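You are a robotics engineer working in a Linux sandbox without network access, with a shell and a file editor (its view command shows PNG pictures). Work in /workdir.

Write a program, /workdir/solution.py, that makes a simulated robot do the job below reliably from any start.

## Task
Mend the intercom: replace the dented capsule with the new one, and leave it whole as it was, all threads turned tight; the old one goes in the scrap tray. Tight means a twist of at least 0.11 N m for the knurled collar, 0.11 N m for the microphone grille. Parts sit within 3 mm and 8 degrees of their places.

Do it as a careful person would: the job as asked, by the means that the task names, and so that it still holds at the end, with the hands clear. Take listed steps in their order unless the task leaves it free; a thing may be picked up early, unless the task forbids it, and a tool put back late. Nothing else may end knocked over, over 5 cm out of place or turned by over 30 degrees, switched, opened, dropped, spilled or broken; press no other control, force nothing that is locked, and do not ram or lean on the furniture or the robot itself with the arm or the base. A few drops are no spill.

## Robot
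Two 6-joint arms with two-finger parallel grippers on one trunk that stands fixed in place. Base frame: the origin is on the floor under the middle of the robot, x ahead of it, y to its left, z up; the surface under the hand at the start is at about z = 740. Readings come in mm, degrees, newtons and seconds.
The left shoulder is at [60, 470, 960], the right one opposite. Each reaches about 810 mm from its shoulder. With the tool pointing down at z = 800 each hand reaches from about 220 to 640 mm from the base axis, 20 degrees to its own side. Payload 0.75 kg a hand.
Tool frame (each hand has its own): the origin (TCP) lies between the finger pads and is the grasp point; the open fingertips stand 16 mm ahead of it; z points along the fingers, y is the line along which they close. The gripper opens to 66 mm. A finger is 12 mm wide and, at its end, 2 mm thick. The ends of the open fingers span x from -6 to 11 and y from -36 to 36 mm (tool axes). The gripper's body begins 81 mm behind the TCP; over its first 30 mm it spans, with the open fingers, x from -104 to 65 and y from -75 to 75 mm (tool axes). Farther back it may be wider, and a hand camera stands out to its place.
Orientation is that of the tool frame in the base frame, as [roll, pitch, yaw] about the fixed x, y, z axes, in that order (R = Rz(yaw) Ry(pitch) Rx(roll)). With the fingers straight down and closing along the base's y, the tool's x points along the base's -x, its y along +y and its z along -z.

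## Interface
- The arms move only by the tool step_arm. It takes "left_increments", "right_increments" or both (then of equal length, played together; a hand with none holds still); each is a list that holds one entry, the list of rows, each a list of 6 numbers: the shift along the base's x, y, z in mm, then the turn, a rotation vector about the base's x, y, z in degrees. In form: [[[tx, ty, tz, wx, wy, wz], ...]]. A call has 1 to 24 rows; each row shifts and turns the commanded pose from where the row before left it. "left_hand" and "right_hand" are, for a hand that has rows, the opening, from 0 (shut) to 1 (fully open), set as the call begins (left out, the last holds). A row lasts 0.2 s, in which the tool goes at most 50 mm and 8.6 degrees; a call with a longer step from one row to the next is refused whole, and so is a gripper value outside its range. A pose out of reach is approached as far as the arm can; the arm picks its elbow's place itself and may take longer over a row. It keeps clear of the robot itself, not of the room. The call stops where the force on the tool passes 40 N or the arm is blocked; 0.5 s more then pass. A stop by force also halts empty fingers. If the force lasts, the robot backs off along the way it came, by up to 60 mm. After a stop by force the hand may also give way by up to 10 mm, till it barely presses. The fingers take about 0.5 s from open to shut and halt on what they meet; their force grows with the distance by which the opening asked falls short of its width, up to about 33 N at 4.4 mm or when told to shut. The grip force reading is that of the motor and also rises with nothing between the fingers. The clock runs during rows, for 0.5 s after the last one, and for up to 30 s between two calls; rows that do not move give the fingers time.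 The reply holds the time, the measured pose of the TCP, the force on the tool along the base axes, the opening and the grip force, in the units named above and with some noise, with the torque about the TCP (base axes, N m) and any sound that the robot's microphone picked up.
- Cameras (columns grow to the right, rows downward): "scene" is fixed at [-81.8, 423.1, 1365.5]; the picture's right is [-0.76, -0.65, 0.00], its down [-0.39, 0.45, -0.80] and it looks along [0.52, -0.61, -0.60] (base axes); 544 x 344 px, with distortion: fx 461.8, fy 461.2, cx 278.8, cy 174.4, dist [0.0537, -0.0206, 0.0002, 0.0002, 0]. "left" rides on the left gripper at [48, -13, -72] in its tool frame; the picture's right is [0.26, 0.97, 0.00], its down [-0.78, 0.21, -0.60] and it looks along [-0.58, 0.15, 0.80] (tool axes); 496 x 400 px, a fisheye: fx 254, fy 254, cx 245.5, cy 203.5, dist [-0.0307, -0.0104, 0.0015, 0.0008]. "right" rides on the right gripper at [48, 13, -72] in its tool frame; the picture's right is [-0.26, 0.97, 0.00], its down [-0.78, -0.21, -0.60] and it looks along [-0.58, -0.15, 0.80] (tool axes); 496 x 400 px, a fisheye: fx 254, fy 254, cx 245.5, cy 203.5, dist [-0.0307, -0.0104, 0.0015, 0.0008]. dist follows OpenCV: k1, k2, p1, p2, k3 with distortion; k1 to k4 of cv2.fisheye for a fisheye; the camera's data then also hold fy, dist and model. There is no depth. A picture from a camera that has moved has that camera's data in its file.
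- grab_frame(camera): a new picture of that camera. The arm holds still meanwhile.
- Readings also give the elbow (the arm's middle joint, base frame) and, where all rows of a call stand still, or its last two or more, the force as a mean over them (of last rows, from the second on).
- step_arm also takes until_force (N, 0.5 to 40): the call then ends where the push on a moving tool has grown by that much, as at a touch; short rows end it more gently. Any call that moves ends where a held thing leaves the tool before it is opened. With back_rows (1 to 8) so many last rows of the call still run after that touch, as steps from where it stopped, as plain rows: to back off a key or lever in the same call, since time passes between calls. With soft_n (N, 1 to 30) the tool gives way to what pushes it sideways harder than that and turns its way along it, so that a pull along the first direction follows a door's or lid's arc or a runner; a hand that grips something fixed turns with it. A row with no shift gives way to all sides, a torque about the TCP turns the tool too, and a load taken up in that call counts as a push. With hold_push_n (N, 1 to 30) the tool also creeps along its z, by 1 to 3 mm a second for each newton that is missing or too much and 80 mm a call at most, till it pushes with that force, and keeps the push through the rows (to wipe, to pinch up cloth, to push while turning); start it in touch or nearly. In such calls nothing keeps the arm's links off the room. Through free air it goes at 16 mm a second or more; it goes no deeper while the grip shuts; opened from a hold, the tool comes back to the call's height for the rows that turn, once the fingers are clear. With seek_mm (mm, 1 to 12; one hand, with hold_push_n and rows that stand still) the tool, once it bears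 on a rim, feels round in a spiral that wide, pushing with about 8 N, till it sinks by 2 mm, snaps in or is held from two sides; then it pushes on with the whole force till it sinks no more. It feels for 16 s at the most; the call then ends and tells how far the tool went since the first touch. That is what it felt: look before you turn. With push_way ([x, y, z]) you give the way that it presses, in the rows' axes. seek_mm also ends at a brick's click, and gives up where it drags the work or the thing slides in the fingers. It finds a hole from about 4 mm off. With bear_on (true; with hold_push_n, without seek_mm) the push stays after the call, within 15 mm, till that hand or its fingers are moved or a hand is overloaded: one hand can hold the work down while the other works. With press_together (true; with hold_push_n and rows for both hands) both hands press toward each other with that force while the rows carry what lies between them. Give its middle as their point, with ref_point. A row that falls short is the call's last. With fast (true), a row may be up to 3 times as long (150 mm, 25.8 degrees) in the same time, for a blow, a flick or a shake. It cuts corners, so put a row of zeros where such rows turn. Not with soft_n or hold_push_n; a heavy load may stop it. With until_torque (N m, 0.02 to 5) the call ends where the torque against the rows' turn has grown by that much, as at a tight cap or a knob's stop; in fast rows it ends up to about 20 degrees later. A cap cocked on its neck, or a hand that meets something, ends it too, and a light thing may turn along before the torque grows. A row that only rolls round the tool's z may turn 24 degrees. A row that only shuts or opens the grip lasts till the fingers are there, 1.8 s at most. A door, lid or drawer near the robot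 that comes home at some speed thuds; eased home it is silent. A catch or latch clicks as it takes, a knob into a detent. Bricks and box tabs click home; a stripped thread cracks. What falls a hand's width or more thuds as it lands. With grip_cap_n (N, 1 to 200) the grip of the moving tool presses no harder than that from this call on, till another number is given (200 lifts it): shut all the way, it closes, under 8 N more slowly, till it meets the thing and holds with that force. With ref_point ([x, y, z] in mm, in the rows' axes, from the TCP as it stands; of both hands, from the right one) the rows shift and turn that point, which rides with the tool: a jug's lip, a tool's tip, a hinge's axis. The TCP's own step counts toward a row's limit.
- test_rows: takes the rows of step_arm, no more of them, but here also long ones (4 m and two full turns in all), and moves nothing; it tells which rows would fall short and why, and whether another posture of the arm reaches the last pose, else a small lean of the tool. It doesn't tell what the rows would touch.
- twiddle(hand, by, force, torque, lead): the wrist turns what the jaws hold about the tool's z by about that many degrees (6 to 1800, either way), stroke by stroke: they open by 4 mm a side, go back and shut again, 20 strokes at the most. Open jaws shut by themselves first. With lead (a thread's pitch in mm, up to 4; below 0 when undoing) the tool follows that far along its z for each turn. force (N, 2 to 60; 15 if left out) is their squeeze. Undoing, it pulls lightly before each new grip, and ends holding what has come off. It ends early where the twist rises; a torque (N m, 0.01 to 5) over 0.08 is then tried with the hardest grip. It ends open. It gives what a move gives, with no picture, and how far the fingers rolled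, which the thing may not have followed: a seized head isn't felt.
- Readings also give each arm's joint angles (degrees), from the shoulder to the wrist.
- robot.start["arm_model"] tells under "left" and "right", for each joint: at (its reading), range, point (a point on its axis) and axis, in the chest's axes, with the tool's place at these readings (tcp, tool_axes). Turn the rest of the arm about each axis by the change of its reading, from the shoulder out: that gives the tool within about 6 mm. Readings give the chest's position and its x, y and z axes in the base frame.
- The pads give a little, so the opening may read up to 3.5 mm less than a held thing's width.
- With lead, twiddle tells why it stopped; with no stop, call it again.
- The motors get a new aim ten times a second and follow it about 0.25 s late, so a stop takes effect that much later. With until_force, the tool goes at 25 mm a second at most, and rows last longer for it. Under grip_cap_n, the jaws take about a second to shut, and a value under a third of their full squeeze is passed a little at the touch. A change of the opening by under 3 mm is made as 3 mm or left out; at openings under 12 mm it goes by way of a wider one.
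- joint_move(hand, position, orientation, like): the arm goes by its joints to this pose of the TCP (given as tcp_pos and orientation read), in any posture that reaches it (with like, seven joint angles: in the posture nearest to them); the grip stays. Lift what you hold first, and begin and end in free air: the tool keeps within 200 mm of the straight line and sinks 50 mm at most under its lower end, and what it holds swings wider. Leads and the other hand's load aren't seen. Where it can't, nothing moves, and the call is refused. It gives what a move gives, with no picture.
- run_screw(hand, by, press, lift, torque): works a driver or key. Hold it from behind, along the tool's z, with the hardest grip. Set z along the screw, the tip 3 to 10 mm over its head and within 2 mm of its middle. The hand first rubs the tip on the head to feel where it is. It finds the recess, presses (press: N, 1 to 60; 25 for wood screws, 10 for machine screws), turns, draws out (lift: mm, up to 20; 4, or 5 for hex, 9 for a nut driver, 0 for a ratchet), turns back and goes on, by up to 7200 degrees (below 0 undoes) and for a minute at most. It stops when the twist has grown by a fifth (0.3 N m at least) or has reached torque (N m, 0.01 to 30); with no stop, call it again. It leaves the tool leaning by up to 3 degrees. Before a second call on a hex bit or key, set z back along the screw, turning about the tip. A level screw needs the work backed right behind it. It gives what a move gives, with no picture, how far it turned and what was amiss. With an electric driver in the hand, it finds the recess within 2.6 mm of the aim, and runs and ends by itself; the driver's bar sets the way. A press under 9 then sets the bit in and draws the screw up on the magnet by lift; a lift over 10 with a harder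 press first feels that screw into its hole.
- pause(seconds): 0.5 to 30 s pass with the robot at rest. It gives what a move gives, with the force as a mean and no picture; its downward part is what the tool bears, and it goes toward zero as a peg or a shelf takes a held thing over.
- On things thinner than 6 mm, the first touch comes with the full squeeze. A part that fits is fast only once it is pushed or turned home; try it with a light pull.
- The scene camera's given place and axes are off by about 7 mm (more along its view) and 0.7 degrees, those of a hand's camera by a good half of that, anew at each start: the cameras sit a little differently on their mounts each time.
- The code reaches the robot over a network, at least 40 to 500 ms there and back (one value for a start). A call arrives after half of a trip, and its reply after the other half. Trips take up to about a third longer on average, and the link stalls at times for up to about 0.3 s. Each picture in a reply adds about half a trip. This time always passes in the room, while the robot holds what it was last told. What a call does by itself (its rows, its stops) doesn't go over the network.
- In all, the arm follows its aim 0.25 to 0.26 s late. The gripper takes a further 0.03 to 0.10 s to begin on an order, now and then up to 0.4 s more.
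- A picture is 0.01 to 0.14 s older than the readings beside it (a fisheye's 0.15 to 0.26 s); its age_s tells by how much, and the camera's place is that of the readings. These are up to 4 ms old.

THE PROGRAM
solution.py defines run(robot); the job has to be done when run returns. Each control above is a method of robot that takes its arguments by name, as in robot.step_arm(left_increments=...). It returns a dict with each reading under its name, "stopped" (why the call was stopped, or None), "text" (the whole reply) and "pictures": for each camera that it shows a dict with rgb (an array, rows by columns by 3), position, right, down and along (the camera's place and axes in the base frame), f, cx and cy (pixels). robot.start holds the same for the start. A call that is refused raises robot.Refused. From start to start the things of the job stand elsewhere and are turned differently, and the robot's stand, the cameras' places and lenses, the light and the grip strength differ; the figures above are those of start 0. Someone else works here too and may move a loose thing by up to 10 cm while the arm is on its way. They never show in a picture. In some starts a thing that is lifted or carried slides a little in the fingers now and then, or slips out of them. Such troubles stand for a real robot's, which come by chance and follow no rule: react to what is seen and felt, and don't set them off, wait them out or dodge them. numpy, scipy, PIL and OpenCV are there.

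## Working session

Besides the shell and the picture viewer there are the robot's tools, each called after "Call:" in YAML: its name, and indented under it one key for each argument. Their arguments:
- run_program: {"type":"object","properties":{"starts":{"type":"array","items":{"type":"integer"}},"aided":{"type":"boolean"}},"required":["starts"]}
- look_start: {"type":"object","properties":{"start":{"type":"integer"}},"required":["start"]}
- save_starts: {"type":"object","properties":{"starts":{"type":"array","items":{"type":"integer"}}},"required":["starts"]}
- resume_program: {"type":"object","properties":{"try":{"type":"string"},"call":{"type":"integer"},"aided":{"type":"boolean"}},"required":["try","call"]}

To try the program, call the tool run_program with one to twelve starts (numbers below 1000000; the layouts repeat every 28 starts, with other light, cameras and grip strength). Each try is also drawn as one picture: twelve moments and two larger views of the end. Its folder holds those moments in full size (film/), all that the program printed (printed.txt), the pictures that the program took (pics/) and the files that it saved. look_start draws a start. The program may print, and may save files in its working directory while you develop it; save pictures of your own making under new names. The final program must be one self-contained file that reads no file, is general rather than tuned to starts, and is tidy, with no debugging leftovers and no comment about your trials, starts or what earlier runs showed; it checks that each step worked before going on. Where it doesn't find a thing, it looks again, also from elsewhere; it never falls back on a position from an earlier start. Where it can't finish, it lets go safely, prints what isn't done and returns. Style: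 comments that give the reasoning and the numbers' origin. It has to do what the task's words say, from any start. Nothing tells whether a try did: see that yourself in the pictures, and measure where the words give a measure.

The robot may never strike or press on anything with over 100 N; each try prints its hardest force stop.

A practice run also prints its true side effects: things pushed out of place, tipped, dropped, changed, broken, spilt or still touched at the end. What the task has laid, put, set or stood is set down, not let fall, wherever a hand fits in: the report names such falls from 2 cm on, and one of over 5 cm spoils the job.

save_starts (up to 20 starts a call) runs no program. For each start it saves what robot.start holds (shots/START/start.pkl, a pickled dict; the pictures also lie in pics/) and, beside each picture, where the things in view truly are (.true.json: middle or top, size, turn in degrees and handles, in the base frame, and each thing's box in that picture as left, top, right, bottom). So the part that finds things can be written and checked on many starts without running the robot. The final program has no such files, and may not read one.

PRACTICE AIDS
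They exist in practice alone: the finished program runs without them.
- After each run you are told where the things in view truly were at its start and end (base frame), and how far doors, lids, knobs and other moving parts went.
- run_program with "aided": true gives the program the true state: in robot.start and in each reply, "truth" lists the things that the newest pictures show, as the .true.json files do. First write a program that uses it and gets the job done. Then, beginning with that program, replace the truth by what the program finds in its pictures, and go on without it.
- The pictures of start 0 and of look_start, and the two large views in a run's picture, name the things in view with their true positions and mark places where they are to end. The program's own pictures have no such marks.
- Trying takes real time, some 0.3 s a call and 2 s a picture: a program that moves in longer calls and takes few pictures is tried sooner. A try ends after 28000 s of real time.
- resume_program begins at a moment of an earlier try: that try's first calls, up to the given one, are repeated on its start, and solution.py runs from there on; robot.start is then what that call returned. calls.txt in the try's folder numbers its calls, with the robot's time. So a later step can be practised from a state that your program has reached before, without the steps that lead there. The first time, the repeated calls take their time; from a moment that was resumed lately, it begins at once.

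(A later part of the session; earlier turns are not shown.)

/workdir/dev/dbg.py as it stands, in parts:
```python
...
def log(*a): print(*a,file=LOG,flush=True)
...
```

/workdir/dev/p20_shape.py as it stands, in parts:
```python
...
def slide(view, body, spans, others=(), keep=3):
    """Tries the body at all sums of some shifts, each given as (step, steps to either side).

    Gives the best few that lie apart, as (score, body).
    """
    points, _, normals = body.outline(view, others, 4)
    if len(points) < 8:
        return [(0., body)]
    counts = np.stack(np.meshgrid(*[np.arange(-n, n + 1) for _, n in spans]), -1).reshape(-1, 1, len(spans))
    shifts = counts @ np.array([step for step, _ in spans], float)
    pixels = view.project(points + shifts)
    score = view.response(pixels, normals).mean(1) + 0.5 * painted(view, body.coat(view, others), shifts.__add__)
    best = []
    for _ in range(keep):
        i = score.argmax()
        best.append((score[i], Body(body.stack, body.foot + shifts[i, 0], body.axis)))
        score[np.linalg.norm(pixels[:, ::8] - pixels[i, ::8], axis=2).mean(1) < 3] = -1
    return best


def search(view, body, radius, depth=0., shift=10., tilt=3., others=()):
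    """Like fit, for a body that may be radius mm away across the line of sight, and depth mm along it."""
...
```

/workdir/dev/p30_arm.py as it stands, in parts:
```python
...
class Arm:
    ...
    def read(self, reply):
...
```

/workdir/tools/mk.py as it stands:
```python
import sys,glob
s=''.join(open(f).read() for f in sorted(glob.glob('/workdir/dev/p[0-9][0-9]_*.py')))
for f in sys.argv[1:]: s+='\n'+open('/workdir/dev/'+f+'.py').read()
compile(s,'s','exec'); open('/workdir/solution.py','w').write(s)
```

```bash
        away = lambda p: np.linalg.norm(flat(points - p), axis=1)
        good = ((np.abs(away(self.arm.shoulder) - 430) < 100) & (away(0 * UP) > 270) & (away(self.foot) > 75 + room)
                & (away(self.tray[0]) > 80 + room) & (self.table.off_leaflet(points) > 30 + room))
        for body in self.bodies():
            good &= away(body.middle) > 45 + room
        return points[good][np.argsort(away(self.foot)[good])]

    # ------------------------------------------------------------ moving and looking

    def travel(self, p, R):
        """Goes up, across and down, so that fingers and load pass 15 mm over the tallest thing."""
        arm = self.arm
        if norm(flat(p - arm.p)) > 25 or angle(R[:, 2], arm.R[:, 2]) > 10:
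            hang = max(25., norm(self.held.foot) if self.held else 0, norm(self.held.at(self.held.height)) if self.held else 0)
            z = self.foot[2] + self.mic().height + 15 + hang
            if arm.p[2] < z - 3:
                arm.go(flat(arm.p) + UP * z)
            arm.go(flat(p) + UP * max(z, p[2]), R)
        elif angle(R[:, 0], arm.R[:, 0]) > 10:
            arm.go(flat(arm.p) + UP * max(arm.p[2], p[2]), R)
        arm.go(p, R, pace=20)

    def look_down(self, p, height):
        """A picture of a place from above, or from as near as the arm and the leaflet allow."""
        R = pose(self.arm.bearing(p))
        p = flat(p) - 15 * R[:, 0] + UP * (self.foot[2] + height)
        for _ in range(60):
            if norm(p + UP * TOOL - self.arm.shoulder) < REACH - 10 and (
                    self.table is None or self.table.off_leaflet(np.r_[BODY, [16 * UP]] @ R.T + p).min() > 30):
                break
            p = p + 5 * R[:, 0]
        self.travel(p + flat(unit(flat(p)) * max(260 - norm(flat(p)), 0)), R)
        return self.arm.look()

    def see(self, view, body, radius, tilt=0.5):
        """The body as this picture shows it, within radius mm of where it should be."""
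        others = [self.held.moved(*view.tool)] if self.held else []
        seen = fit(view, search(view, body, radius, radius, tilt=tilt, others=others), tilt=tilt, others=others)
        if seen.match < MATCH:
            raise Lost(body.stack[0][0])
        return seen

    def see_mic(self, view, radius):
        """Updates the stand's place. The work is at its top, so any error of lean is left to its foot."""
        seen = self.see(view, self.mic(), radius, 2.)
        self.foot = seen.at(seen.height - 10) - UP * (seen.height - 10)
        return self.mic()

    def locate(self, part, near):
        """Looks for a loose part round a place, and then farther out."""
        stack = self.loose[part].stack if part in self.loose else part

        def allowed(p):
            return (self.table.at(self.table.mat, p) and self.table.off_leaflet(p) > -15 and norm(flat(p - self.foot)) > 35
                    and all(norm(flat(p - body.middle)) > body.radius + 8 for body in self.bodies(part)))

        self.arm.grip(OPEN)
        for offset in ((0, 0), (100, 0), (-100, 0), (0, -150), (0, 150), (-120, -150), (-120, 150), (0, -300), (0, 300)):
            view = self.look_down(near + turn(UP * self.arm.bearing(near))[:, :2] @ offset, 165)
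            found = find(view, stack, self.table.z, allowed, [self.mic()])
            if found and found[0].match > MATCH + 0.04:
                self.loose[part] = found[0]
                return
        raise Trouble(f'the {part.name} is nowhere to be seen')

    # ------------------------------------------------------------ taking and letting go

    def close_in(self, body, grip, x, R, see, backs=(50, 12, 0)):
        """Brings the open fingers round a body, looking at it from these distances on the way."""
        for back in backs + (0, 0):
            goal = body.at(grip) - R @ [x, 0, PAD + back]
            if back > 30:
                self.travel(goal, R)
            elif back or back in backs or norm((goal - self.arm.p) * [1, 1, 0.6]) > 0.8:
                self.arm.settle(goal, R, within=1.2 if back else 0.6)
            else:
                break
            backs = backs[1:]
            body = see(self.arm.look(), body, 15 if back > 30 else 3)
        return body

    def shut(self, part, body):
        """Shuts the fingers on a body, softly first so as not to knock it over."""
        arm = self.arm
        held = body.moved(arm.R.T, -arm.R.T @ arm.p)
        arm.grip(0, min(part.force, 6))
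        arm.grip(0, part.force)
        # The pads bring it to the middle between them.
        self.held = Body(held.stack, held.foot * [1, 0, 1], held.axis * [1, 0, 1])
        self.check_grip()

    def check_grip(self):
        """Every part is over 19 mm thick, and the opening reads 3.5 mm low at most."""
        if self.arm.width < 14:
            part, where = self.held.stack[0][0], self.held.moved(self.arm.R, self.arm.p)
            self.held, self.loose[part] = None, Body(where.stack, flat(where.foot) + UP * self.table.z)
            raise Lost(part)

    def check_held(self, view):
        """Measures where the part sits in the fingers, in which it may have slid or swung."""
        self.check_grip()
        R, p = view.tool
        guess = self.held.moved(R, p)
        seen = fit(view, search(view, guess, 2, shift=2, tilt=0.3), 2, 0.3)
        # A free fit of the lean is only good to 2 degrees, so it must be clearly better to count.
        swung = [search(view, Body(guess.stack, p + E @ (guess.foot - p), E @ guess.axis), 6, 6, 5, 5)
                 for E in (turn(R[:, 1] * a) for a in (-15, 0, 15))]
        swung = max(swung, key=lambda b: b.support)
        if swung.support > seen.support + 0.12:
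            seen = swung
        if seen.match > MATCH - 0.1:
            held = seen.moved(R.T, -R.T @ p)
            axis = held.axis if seen is swung else self.held.axis
            self.held = Body(held.stack, held.foot * [1, 0, 1], axis * [1, 0, 1])

    def held_lean(self):
        """By how much the held part leans when the tool is upright, counted as in pose."""
        return float(np.degrees(np.arctan2(-self.held.axis[0], -self.held.axis[2])))

    def let_go(self, back=45.):
        arm, where = self.arm, self.held.moved(self.arm.R, self.arm.p)
        arm.relax()
        arm.grip(self.held.stack[0][0].opening)
        self.held = None
        if back:
            arm.go(arm.p - back * arm.R[:, 2], pace=8)
        return where

    def pick(self, part, carrier=None):
        """Takes a loose part from the table, or from the carrier that it sits on.

        One that does not stand upright is taken with the hand leaning toward its top, as far as
        there is room, so that it can be set down more upright.
        """
        owner = carrier or part
        body = self.loose[owner]
        base = dict(body.stack)[part]
        tipped = angle(body.axis, UP)
        if tipped < 30:
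            turns = [(cost + 20 * -lean, yaw, lean) for cost, yaw in self.yaws(body.foot) for lean in (0, -15, -30, -45)]
        elif tipped > 150:
            turns = [(cost, yaw, LEANS[1]) for cost, yaw in self.yaws(body.foot)]
        else:
            yaw = heading(body.axis)
            turns = [(0, yaw, LEANS[1])] + [(60 + 2 * abs(lean), yaw + flip, lean) for flip in (0, 180) for lean in range(-30, 31, 10)]
        _, _, R = self.choose([(cost, body.at(base + part.grip) - pose(*turn_) @ [part.x, 0, PAD], pose(*turn_))
                               for cost, *turn_ in turns], part.opening, owner)
        self.arm.grip(part.opening)
        tilt = 0.5 if tipped < 30 and R[2, 2] < -0.99 else 3.
        body = self.close_in(body, base + part.grip, part.x, R, lambda view, body, radius: self.see(view, body, radius, tilt))
        if carrier:
            self.loose[carrier], body = Body(carrier, body.foot), Body(part, body.at(base), body.axis)
        else:
            del self.loose[part]
        self.shut(part, body)
        self.arm.go(self.arm.p + 30 * UP, pace=3 if carrier else 8)
        self.check_held(self.arm.look())

    def set_down(self):
        """Sets the held part on a free place: upright, or else on its side where it can be righted."""
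        part, lean = self.held.stack[0][0], self.held_lean()
        side = angle(resting(self.held.stack, 0)[-1].axis, UP)
        tipped = next((t for t in (0, side, -side, 180, -180) if LEANS[0] - 8 < t - lean < LEANS[1] + 8), lean)
        easy = abs(tipped) < 1 and abs(lean) < 20
        options = []
        for rank, spot in enumerate(self.spots(40 if easy else 70)[:120:4]):
            # A leaning hand lies across the arm's line: there the wrist is far from straight.
            yaws = self.yaws(spot)[::2] if easy else [(0, self.arm.bearing(spot) + off) for off in (-90, 90)]
            for cost, yaw in yaws:
                R = pose(yaw, tipped - lean)
                hanging = self.held.moved(R, 0 * UP)
                p = spot - flat(hanging.middle) - UP * hanging.lowest()
                if tipped:
                    next_R = pose(heading(hanging.axis), LEANS[1])
                    cost += 5 * self.crowding(p + hanging.at(part.grip) - next_R @ [part.x, 0, PAD], next_R, part.opening)
                options.append((cost + 2 * rank, p, R))
        _, p, R = self.choose(options, part.opening)
        self.lower_at(p, R, 8 if easy else 16)
        self.loose[part] = self.let_go()

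    def lower_at(self, p, R, doubt):
        """Lowers the held part till it touches, within doubt mm of the TCP's being at p."""
        self.travel(p + UP * (doubt + 15), R)
        before = self.held.moved(R, p).lowest()
        self.check_held(self.arm.look())
        p = p + UP * (before - self.held.moved(R, p).lowest())
        self.arm.settle(p + UP * doubt, R, within=1.2)
        self.arm.feel(p - UP * (doubt if self.held.stack[0][0].force > 5 else 3), R)

    def fetch(self, part):
        """Ends with the part in the fingers, upright and in line with the tool."""
        for _ in range(5):
            self.pick(part)
            if abs(self.held_lean()) < 4:
                return
            self.set_down()
        raise Trouble(f'the {part.name} could not be taken upright')


''')
p='dev/p30_arm.py'; s=open(p).read()
s=s.replace('''class Arm:''','''class Lost(Trouble):
    """A thing is not where it should be."""

    def __init__(self, shape):
        super().__init__(f'the {getattr(shape, "name", "microphone")} is not where it was')
        self.shape = shape


class Arm:''')
open(p,'w').write(s)
p='dev/p20_shape.py'; s=open(p).read()
i=s.index('def resting'); j=s.index('    size = view.f[0]')
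s=s[:i]+'''def resting(stack, table):
    """The ways in which a body can rest on the table: upright, on its head, and on its side."""
    def laid(axis):
        return Body(stack, UP * (table - Body(stack, 0 * UP, axis).lowest()), axis)

    side = min((turn([0, t, 0]) @ UP for t in range(80, 110)), key=lambda axis: laid(axis).middle[2])
    return [laid(axis) for axis in [UP, -UP] + [turn(UP * yaw) @ side for yaw in range(0, 360, 20)]]


def find(view, stack, table, allowed, others=()):
    """Looks for a body anywhere on the table, starting from the patches of its colours; best fit first."""
    poses, tries, seeds = resting(stack, table), [], []
'''+s[j:]
s=s.replace('''    return sorted(tries, key=lambda b: -b.match)''','''    return sorted((b for b in tries if abs(b.lowest() - table - 4) < 18), key=lambda b: -b.match)''')
open(p,'w').write(s)

open('dev/p60_job.py','w').write('''# ---------------------------------------------------------------- the job

TABLE = 740.        # the table's height as the task gives it; the microphone's foot then tells it better
WORK = 562.         # the farthest from the shoulder at which an upright tool can rise over the microphone
TIGHT = 0.15        # N m over the running twist: 0.11 is asked, and a mean of readings is good to 0.015


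class Job(Hand):

    def survey(self):
        """Finds the microphone, measures the arm against it, and maps the table."""
        arm, robot = self.arm, self.arm.robot
        arm.mount.calibrate([(robot.start['pictures']['right'], OPEN)])
        left = Arm(robot, 'left')
        left.sync()
        left.go([260, 420, 1070], DOWN)     # out of the way, above everything
        arm.sync()
        arm.grip(OPEN)
        views, found, stack = [], [], BARE + [(GRILLE, GRILLE.seat)]
        # From 270 mm up, the first three pictures cover the table; the others are for a second try.
        for count, place in enumerate(((370, -400), (370, -170), (310, 10), (430, -250), (280, -250), (250, 0))):
            arm.go([*place, TABLE + 270], DOWN)
            views.append(arm.look())
            found += [body for body in find_mic(views[-1], stack, TABLE) if body.match > 0.7]
            if found and count >= 2:
                break
        else:
            raise Trouble('the microphone is nowhere to be seen')
        self.foot = max(found, key=lambda body: body.match).foot
        self.look_down(self.foot, 200)
        arm.measure_slack()
        self.measure_lean()
        self.map_table(views)
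        self.home = self.foot, self.button()

    def measure_lean(self):
        """The microphone stands upright, so what lean it seems to have is the tool's."""
        arm = self.arm
        for height, radius in ((200, 30), (160, 8), (150, 3)):
            view = self.look_down(self.foot, height)
            seen = self.see(view, self.mic(), radius, 3.)
            fix, p = swing(seen.axis, UP), view.tool[1]
            arm.tilt = turn(UP * arm.bearing(p)).T @ turn_of(fix @ arm.lean(p))
            self.foot = p + fix @ (seen.foot - p)

    def map_table(self, views):
        """Places the survey pictures anew, now that the lean is known, and finds the flat things."""
        arm, errors, weights = self.arm, [], []
        views = [arm.placed(view) for view in views]
        # The bearing at which they show the microphone tells how far the tool is turned about the vertical.
        for view in views:
            seen, p = search(view, self.mic(), 25, tilt=1), view.tool[1]
            if seen.match > 0.6:
                errors.append(wrap(heading(self.foot - p) - heading(view.on_plane(view.project(seen.foot), self.foot) - p)))
                weights.append(norm(flat(self.foot - p)) ** 2)
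        arm.tilt = turn_of(turn(UP * np.dot(errors, weights) / (sum(weights) + 60 ** 2)) @ turn(arm.tilt))
        self.views = [arm.placed(view) for view in views]
        self.table = Table(self.views, self.foot)
        self.tray = find_slab(self.views, 'red', (120, 90), self.table.z + 12)[1:]

    def button(self):
        return button_bearing(self.arm.look(), self.foot)

    def find_new(self):
        """The new capsule is on its green board or beside it. It gets righted before anything is opened."""
        if NEW not in self.loose:
            self.locate(NEW, find_slab(self.views, 'green', (80, 80), self.table.z + 8)[1])
        for _ in range(5):
            if angle(self.loose[NEW].axis, UP) < 30:
                return
            self.pick(NEW)
            self.set_down()
            self.loose[NEW] = self.see(self.look_down(self.loose[NEW].middle, 110), self.loose[NEW], 20, 5.)
        raise Trouble('the new capsule does not stay upright')

    # ------------------------------------------------------------ at the microphone

    def grasp(self, part, roll=0., near=False):
        """Takes hold of a part on the stand, with the last joint at this angle."""
        arm = self.arm
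        arm.grip(part.opening)
        if near:
            arm.roll(roll - arm.q[5])
        R = pose(arm.bearing(self.foot) - roll)
        mic = self.close_in(self.mic(), part.seat + part.grip, part.x, R, lambda view, _, radius: self.see_mic(view, radius),
                            (0,) if near else (max(50, part.height - part.grip + 30), 12, 0))
        stack = [(OLD, 0), (RING, RING.seat - OLD.seat)] if part is OLD else part
        self.shut(part, Body(stack, mic.at(part.seat)))

    def lift_off(self):
        """Lifts the held part if it is free. A touch is felt at about 5 N, and the microphone weighs 10."""
        arm, start = self.arm, self.arm.p
        if arm.feel(start + 9 * UP, arm.R):
            arm.go(start, learn=0.)
            return False
        lifted = [shape for shape, _ in self.held.stack]
        self.on = [part for part in self.on if part not in lifted]
        arm.go(flat(start) + UP * (self.foot[2] + self.mic().height + 12 + self.held.foot[2]), pace=5)
        view = arm.look()
        self.check_held(view)
        self.see_mic(view, 4)
        return True

    def unscrew(self, part):
        """Turns it off in strokes. The threads have two turns, so a lift is tried from the third stroke on."""
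        for stroke in range(8):
            self.grasp(part, ROLL, stroke > 0)
            q = self.arm.q
            if stroke == 0:
                # The stand alone holds only about 0.2 N m on the mat; pressing on it adds to that.
                self.arm.push(-10 * UP, q)
            self.arm.roll(-60)
            if stroke == 0:
                self.arm.push(0 * UP, np.r_[q[:5], self.arm.q[5]])
            self.arm.roll(-ROLL - self.arm.q[5])
            if stroke >= 2 and self.lift_off():
                return
            self.let_go(0)
        raise Trouble(f'the {part.name} does not come off')

    def pull(self):
        """Works the old capsule loose by rocking it: a straight pull would lift the whole microphone."""
        arm = self.arm
        self.grasp(OLD)
        axis, pivot, now, arm.heard = arm.R[:, 0], arm.aim[0] - 26 * UP, 0, ''
        for size in [3] * 8 + [4] * 4 + [5] * 4 + [6] * 4:
            goal = -size if now > 0 else size
            arm.rock(axis * (goal - now), pivot)
            now = goal
            if 'pop' in arm.heard:
                break
        arm.rock(axis * -now, pivot)
        if not self.lift_off():
            raise Trouble('the dented capsule does not come out')

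    def take_off(self, part):
        """The ring comes off on the old capsule, where it keeps its shape and is easy to take again."""
        if part not in self.on:
            return
        if part is OLD:
            self.pull()
        elif part is FILTER:
            self.grasp(part)
            if not self.lift_off():
                raise Trouble('the pop filter does not come off')
        else:
            self.unscrew(part)
        self.set_down()

    def lower_on(self, part):
        """Centres the held part over the stand by sight and lowers it; gives how far it stays over its seat."""
        arm, top = self.arm, self.mic().height
        for gap in (25, 10, 3, 3):
            R = pose(arm.bearing(self.foot), -self.held_lean())
            goal = self.foot + UP * (top + gap) - R @ self.held.foot
            if gap > 20:
                self.travel(goal, R)
            else:
                arm.settle(goal, R, within=1.2 if gap > 5 else 0.45)
            view = arm.look()
            self.check_held(view)
            self.see_mic(view, 15 if gap > 20 else 3)
        seated = self.foot + UP * part.seat - R @ self.held.foot
        arm.settle(seated + UP * (top + 3 - part.seat), R, within=0.45)
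        arm.feel(seated - UP * (6 if part.force > 5 else 2.5), R, 2.)
        return arm.p[2] - seated[2]

    def press_home(self):
        """Presses harder step by step till the capsule snaps in. The robot itself stops at 40 N."""
        q, self.arm.heard = self.arm.q, ''
        for force in range(10, 35, 4):
            if self.arm.push(-force * UP, q) or 'snap' in self.arm.heard:
                break
        self.arm.relax()
        return 'snap' in self.arm.heard

    def put_on(self, part):
        if part in self.on:
            return
        if part is RING and RING not in self.loose:
            self.pick(RING, OLD)
        else:
            self.fetch(part)
        for _ in range(4):
            short = self.lower_on(part)
            if short < 5.5 and (part is not NEW or self.press_home()):
                self.let_go()
                self.on.append(part)
                return
            self.arm.go(self.arm.p + UP * (self.mic().height + 12 - part.seat - short), pace=5, learn=0.)
        raise Trouble(f'the {part.name} does not go on')

    def twist(self, count):
        """The torque against tightening, as a mean: one reading has a noise of 0.025 N m."""
        readings = [self.arm.torque[2]]
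        for _ in range(count - 1):
            self.arm.send([self.arm.aim])
            readings.append(self.arm.torque[2])
        return float(np.mean(readings))

    def tighten(self, part):
        """Screws it down in steps, reading the twist after each. Once seated, it rises by 0.004 N m a degree."""
        arm, running, turned = self.arm, [], 0.
        for stroke in range(7):
            self.grasp(part, -ROLL, stroke > 0)
            arm.push(-8 * UP)
            step = 15.
            while arm.q[5] < ROLL:
                arm.roll(step)
                turned += step
                base = min(np.median(running or [0.05]), 0.1)
                twist = self.twist(1)
                if twist > base + 0.06:
                    twist = self.twist(6)
                else:
                    running.append(twist)
                if twist > base + TIGHT:
                    self.let_go()
                    return
                step = float(np.clip((base + TIGHT - twist) / 0.008, 4, 15))
            self.let_go(0)
        raise Trouble(f'the {part.name} does not get tight')

    # ------------------------------------------------------------ the scrap tray

    def over_tray(self):
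        """A pose that sets the held capsule on the tray's floor, 4 mm thick. The hand leans out to reach."""
        (middle, yaw), options = self.tray, []
        for offset in ((x, y, -8) for x in (-28, 0, 28) for y in (-14, 0, 14)):
            for lean in range(0, -56, -5):
                for off in (-30, -15, 0, 15, 30):
                    R = pose(self.arm.bearing(middle) + off, lean)
                    hanging = self.held.moved(R, 0 * UP)
                    p = middle + turn(UP * yaw) @ offset - flat(hanging.middle) - UP * hanging.lowest()
                    options.append((norm(offset[:2]) - lean + abs(off) / 5, p, R))
        return self.choose(options, OLD.opening)[1:]

    def scrap(self):
        self.pick(OLD)
        p, R = self.over_tray()
        self.travel(p - 70 * R[:, 2] + 30 * UP, R)
        share, *tray = find_slab([self.arm.look()], 'red', (120, 90), self.table.z + 12)
        self.tray = tray
        self.lower_at(*self.over_tray(), 16)
        self.scrapped = self.let_go(60)

    def steps(self):
        return ([('survey the table', self.survey), ('find the new capsule', self.find_new)]
                + [(f'take off the {part.name}', partial(self.take_off, part)) for part in (GRILLE, FILTER, COLLAR, OLD)]
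                + [(f'put on the {part.name}', partial(self.put_on, part)) for part in (NEW, RING)]
                + [('scrap the dented capsule', self.scrap),
                   ('put on the collar', partial(self.put_on, COLLAR)), ('tighten the collar', partial(self.tighten, COLLAR)),
                   ('put on the pop filter', partial(self.put_on, FILTER)),
                   ('put on the grille', partial(self.put_on, GRILLE)), ('tighten the grille', partial(self.tighten, GRILLE))])
''')
p='dev/p00_head.py'; s=open(p).read()
s='from functools import partial\n\n'+s
open(p,'w').write(s)
p='dev/p30_arm.py'; s=open(p).read()
i=s.index('    def look(self)')
s=s[:i]+'''    def look(self):
        """A picture from the hand. It is up to 0.26 s old, but each call ends with half a second of rest."""
        picture = self.robot.grab_frame(camera=self.hand)['pictures'][self.hand]
        given, view = View(picture), self.mount.view(picture, self.width)
        R = given.R @ self.mount.nominal.T
        view.read = R, given.t - R @ (MOUNT_AT * [1, self.mount.side, 1])
        return self.placed(view)

    def placed(self, view):
        """Puts the camera where the reading that came with its picture, and the lean, have it."""
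        view.tool = R, p = self.lean(view.read[1]) @ view.read[0], view.read[1]
        view.R, view.t = R @ self.mount.R, R @ self.mount.t + p
        return view


'''
open(p,'w').write(s)
p='dev/p15_mount.py'; s=open(p).read()
s=s.replace('''    def view(self, picture, width, R=np.eye(3), t=np.zeros(3)):
        """The picture as seen from a tool at R, t, with the fingers blanked out."""''','''    def view(self, picture, width):
        """The picture in tool axes, with the fingers blanked out."""''').replace("        view.R, view.t = R @ self.R, R @ self.t + t\n","")
open(p,'w').write(s)
E
grep -n "heard" runs/036_start0/printed.txt | head -3
cat > dev/dbg.py <<'E'

import pickle, sys, traceback, io
np.set_printoptions(precision=1,suppress=True,linewidth=200)
LOG=open('log.txt','w')
def log(*a): print(*a,file=LOG,flush=True)
SHAPES={k:v for k,v in globals().items() if isinstance(v,Shape)}
class Spy:
    def __init__(s,r): s.r=r; s.start=r.start; s.Refused=r.Refused; s.truth=r.start.get('truth'); s.n=0; s.t=0; s.T={}
    def __getattr__(s,k):
        f=getattr(s.r,k)
        def g(**a):
            o=f(**a); s.n+=1; s.t=o.get('time',s.t)
            if k=='grab_frame':
                s.truth=o.get('truth',s.truth); s.T.update({t['name']:t for t in s.truth or [] if 'centre' in t})
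            ex=[l for l in o.get('text','').split('\n') if not l.startswith(('left_','right_','chest','time','stops so far')) and 'joints allow' not in l]
            if ex and (k!='grab_frame' or any('heard' in l for l in ex)): log('   >>',s.n,k,' | '.join(ex)[:200])
            return o
        return g
class P(pickle.Pickler):
    def persistent_id(s,o):
        if isinstance(o,Spy): return 'robot'
        if isinstance(o,Shape): return [k for k,v in SHAPES.items() if v is o][0]
        if isinstance(o,type) and o.__name__ in('View','Body','Table','Arm','Mount','Job'): return o.__name__
class U(pickle.Unpickler):
    def persistent_load(s,k): return s.robot if k=='robot' else globals()[k]
def tr(robot,*names):
    return ' '.join(f"[{t['name'][:7]} {' '.join(str(int(c)) for c in t['centre'])} y{t.get('yaw') or 0:.0f} t{t.get('tilt')}]" for t in robot.truth or [] if 'centre' in t and any(n in t['name'] for n in names))
def wrapm(cls,name,after):
    f=getattr(cls,name)
    def g(s,*a,**k):
        r=f(s,*a,**k); after(s,r,*a,**k); return r
    setattr(cls,name,g)
def _look(a,v):
    d={k:x for k,x in v.__dict__.items() if k not in('smooth','tint','maps')}; d['rgb']=d['rgb'].astype('uint8'); d.update(truth=a.robot.truth,width=a.width,q=a.q,mount=(a.mount.R,a.mount.t),grey=a.mount.grey,tilt=a.tilt)
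    pickle.dump(d,open(f'{a.robot.n}.view','wb'))
wrapm(Arm,'look',_look)
def nm(b): return '+'.join(getattr(s,'name','mic')[:6] for s,_ in (b.stack[:1] if b.stack[0][0] is STAND else b.stack))
def tl(b): return turn_of(swing(UP,b.axis))[:2]
_see=Hand.see
def see(s,view,body,radius,tilt=.5):
    global MATCH
    m,MATCH=MATCH,-1
    try: r=_see(s,view,body,radius,tilt)
    finally: MATCH=m
    log(f'  {s.arm.robot.n} see',nm(body),r.foot,'d',r.at(r.height-10)-body.at(r.height-10),'tilt',tl(r),f'{r.support:.2f} {r.match:.2f}')
    if r.match<MATCH: raise Lost(body.stack[0][0])
    return r
Hand.see=see
wrapm(Hand,'check_held',lambda s,r,v:log(f'  {s.arm.robot.n} held',nm(s.held),s.held.foot,f'{s.held_lean():.1f} w',s.arm.width,tr(s.arm.robot,s.held.stack[0][0].name)))
wrapm(Hand,'shut',lambda s,r,*a:log(f'  {s.arm.robot.n} shut',nm(s.held),s.held.foot,'w',s.arm.width,'p',s.arm.p,'q',s.arm.q[3:]))
wrapm(Hand,'choose',lambda s,r,*a,**k:log(f'  choose {r[0]:.0f}',r[1],f'yaw {heading(r[2][:,1])-90:.0f} lean {np.degrees(np.arcsin(r[2][2,0])):.0f}'))
wrapm(Hand,'locate',lambda s,r,p,*a:log(f'  {s.arm.robot.n} located',p.name,s.loose[p].middle,tl(s.loose[p]),f'{s.loose[p].match:.2f}',tr(s.arm.robot,p.name)))
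wrapm(Hand,'let_go',lambda s,r,*a:log(f'  {s.arm.robot.n} let go',nm(r),r.foot,tl(r)))
_feel=Arm.feel
def feel(a,goal,R,step=1.5):
    p0=a.p; f=a.follow; rec=[]
    def fo(path,**k):
        r=f(path,**k); d=a.p-a.chain(path[-1])[0]; rec.append(f'{d[2]:.1f}/{a.force[2]:.0f}'); a.lat=d[:2]; return r
    a.follow=fo
    try: r=_feel(a,goal,R,step)
    finally: del a.follow
    log(f'  {a.robot.n} feel',r,f'{p0[2]:.1f}->{a.p[2]:.1f} of {goal[2]:.1f}',' '.join(rec[-9:]),'lat',a.lat); return r
Arm.feel=feel
wrapm(Arm,'push',lambda a,r,f,*x:norm(f) and log(f'  {a.robot.n} push',f[2],r,a.p,'F',a.force))
wrapm(Job,'lower_on',lambda s,r,p:log(f'  short {r:.1f}'))
TW=[]
wrapm(Job,'twist',lambda s,r,c:TW.append(f'{r*100:.0f}'+('*' if c>1 else '')))
wrapm(Job,'tighten',lambda s,r,p:(log('  twist',len(TW),' '.join(TW)),TW.clear()))
wrapm(Job,'survey',lambda s,r:log('  tilt',s.arm.tilt,'slack',np.round(s.arm.slack,2).tolist(),'foot',s.foot,'tray',s.tray,'home',s.home[1]))
def drive(robot,state=None,until=99):
    robot=Spy(robot); first=0
    if state:
        u=U(open(state,'rb')); u.robot=robot; job,first,robot.n,keep=u.load(); robot.start.update(keep)
    else: job=Job(robot)
    for k,(name,step) in list(enumerate(job.steps()))[first:until]:
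        job.arm.reply={'text':''}
        P(open(f'step{k}_{robot.n}.pkl','wb')).dump((job,k,robot.n,{'arm_model':robot.start['arm_model']}))
        log(f'== {k} {name} call {robot.n} t {robot.t:.0f}',tr(robot,'intercom mic'))
        try: job.attempt(step) if hasattr(job,'attempt') else step()
        except Exception as e:
            log(traceback.format_exc()[-600:], TW); print('FAILED',k,name,repr(e)); job.arm.look(); return job
    job.arm.look(); log('== end',robot.n,robot.t,tr(robot,'')); print('done',robot.n,round(robot.t)); return job
E
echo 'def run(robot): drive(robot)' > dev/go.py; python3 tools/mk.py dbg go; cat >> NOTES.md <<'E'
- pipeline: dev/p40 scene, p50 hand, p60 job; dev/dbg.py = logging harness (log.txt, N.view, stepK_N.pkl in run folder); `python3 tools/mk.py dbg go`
E
```

```text
5:   >> 245 step_arm heard: pop
53:   >> 315 step_arm heard: snap
```

Call:
run_program:
  starts: [0]
  aided: true

```text
start 0: the program ran to its end; ended at 40 s after 22 calls; force stops 0; side effects: none; picture: runs/044_start0/film.png
truly, at the start (base frame, mm): intercom microphone middle [346.0, -49.0, 778.0], turned -62.0 degrees; new capsule middle [436.0, -285.0, 763.0], turned -135.0 degrees; microphone grille middle [346.0, -49.0, 831.0], turned -62.0 degrees; scrap tray top [438.0, 122.0, 744.0], turned -115.0 degrees; capsule board middle [421.0, -257.0, 748.0], turned -81.0 degrees; scrap tray middle [438.0, 122.0, 751.0], turned -115.0 degrees; intercom leaflet middle [638.0, -56.0, 873.0], turned -92.0 degrees
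truly, at the end (base frame, mm): intercom microphone middle [346.0, -49.0, 778.0], turned -62.0 degrees; new capsule middle [436.0, -285.0, 763.0], turned -135.0 degrees; microphone grille middle [346.0, -49.0, 831.0], turned -62.0 degrees; scrap tray top [438.0, 122.0, 744.0], turned -115.0 degrees; scrap tray middle [438.0, 122.0, 751.0], turned -115.0 degrees; capsule board middle [421.0, -257.0, 748.0], turned -81.0 degrees; intercom leaflet middle [638.0, -56.0, 873.0], turned -92.0 degrees
FAILED 0 survey the table error("OpenCV(4.12.0) /io/opencv/modules/imgproc/src/imgwarp.cpp:1713: error: (-215:Assertion failed) dst.cols < SHRT_MAX && dst.rows < SHRT_MAX && src.cols < SHRT_MAX && src.rows < SHRT_MAX in function 'remap'\n")
```

```bash
cd /workdir && python3 - <<'E'
p='dev/p20_shape.py'; s=open(p).read()
s=s.replace('''        return [(0., body)]
''','''        return [(0., body)]
    points, normals = (a[::len(points) // 120 + 1] for a in (points, normals))
''')
open(p,'w').write(s)
p='dev/p50_hand.py'; s=open(p).read()
s=s.replace("search(view, body, radius, radius, tilt=tilt","search(view, body, radius, min(radius, 15), tilt=tilt")
open(p,'w').write(s)
E
python3 tools/mk.py dbg go
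cat > tools/lg.sh <<'E'
#!/bin/bash
# lg.sh RUN START [from-step] [to-step]
awk -v a=${3:-0} -v b=${4:-99} '/^== /{k=$2} (k>=a&&k<=b)||k=="end"' /workdir/runs/$1_start$2/log.txt | sed -E 's/\[ +/[/g; s/ +\]/]/g; s/  +/ /g; s/\. /.0 /g' | cut -c1-${W:-170}
E
chmod +x tools/lg.sh
```

```text
(no output)
```

Call:
run_program:
  starts: [0]
  aided: true

```text
start 0: the program ran to its end; ended at 1336 s after 943 calls; force stops 0; side effects: none; picture: runs/045_start0/film.png
truly, at the start (base frame, mm): intercom microphone middle [346.0, -49.0, 778.0], turned -62.0 degrees; new capsule middle [436.0, -285.0, 763.0], turned -135.0 degrees; microphone grille middle [346.0, -49.0, 831.0], turned -62.0 degrees; scrap tray top [438.0, 122.0, 744.0], turned -115.0 degrees; capsule board middle [421.0, -257.0, 748.0], turned -81.0 degrees; scrap tray middle [438.0, 122.0, 751.0], turned -115.0 degrees; intercom leaflet middle [638.0, -56.0, 873.0], turned -92.0 degrees
truly, at the end (base frame, mm): intercom microphone middle [346.0, -49.0, 778.0], turned -61.0 degrees; new capsule middle [346.0, -49.0, 825.0], turned -107.0 degrees; microphone grille middle [346.0, -49.0, 831.0], turned 96.0 degrees; dented capsule middle [433.0, 109.0, 756.0], turned -32.0 degrees; scrap tray top [438.0, 122.0, 744.0], turned -115.0 degrees; scrap tray middle [438.0, 122.0, 751.0], turned -115.0 degrees; capsule board middle [421.0, -256.0, 748.0], turned -81.0 degrees; intercom leaflet middle [638.0, -56.0, 873.0], turned -92.0 degrees
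done 943 1335
```

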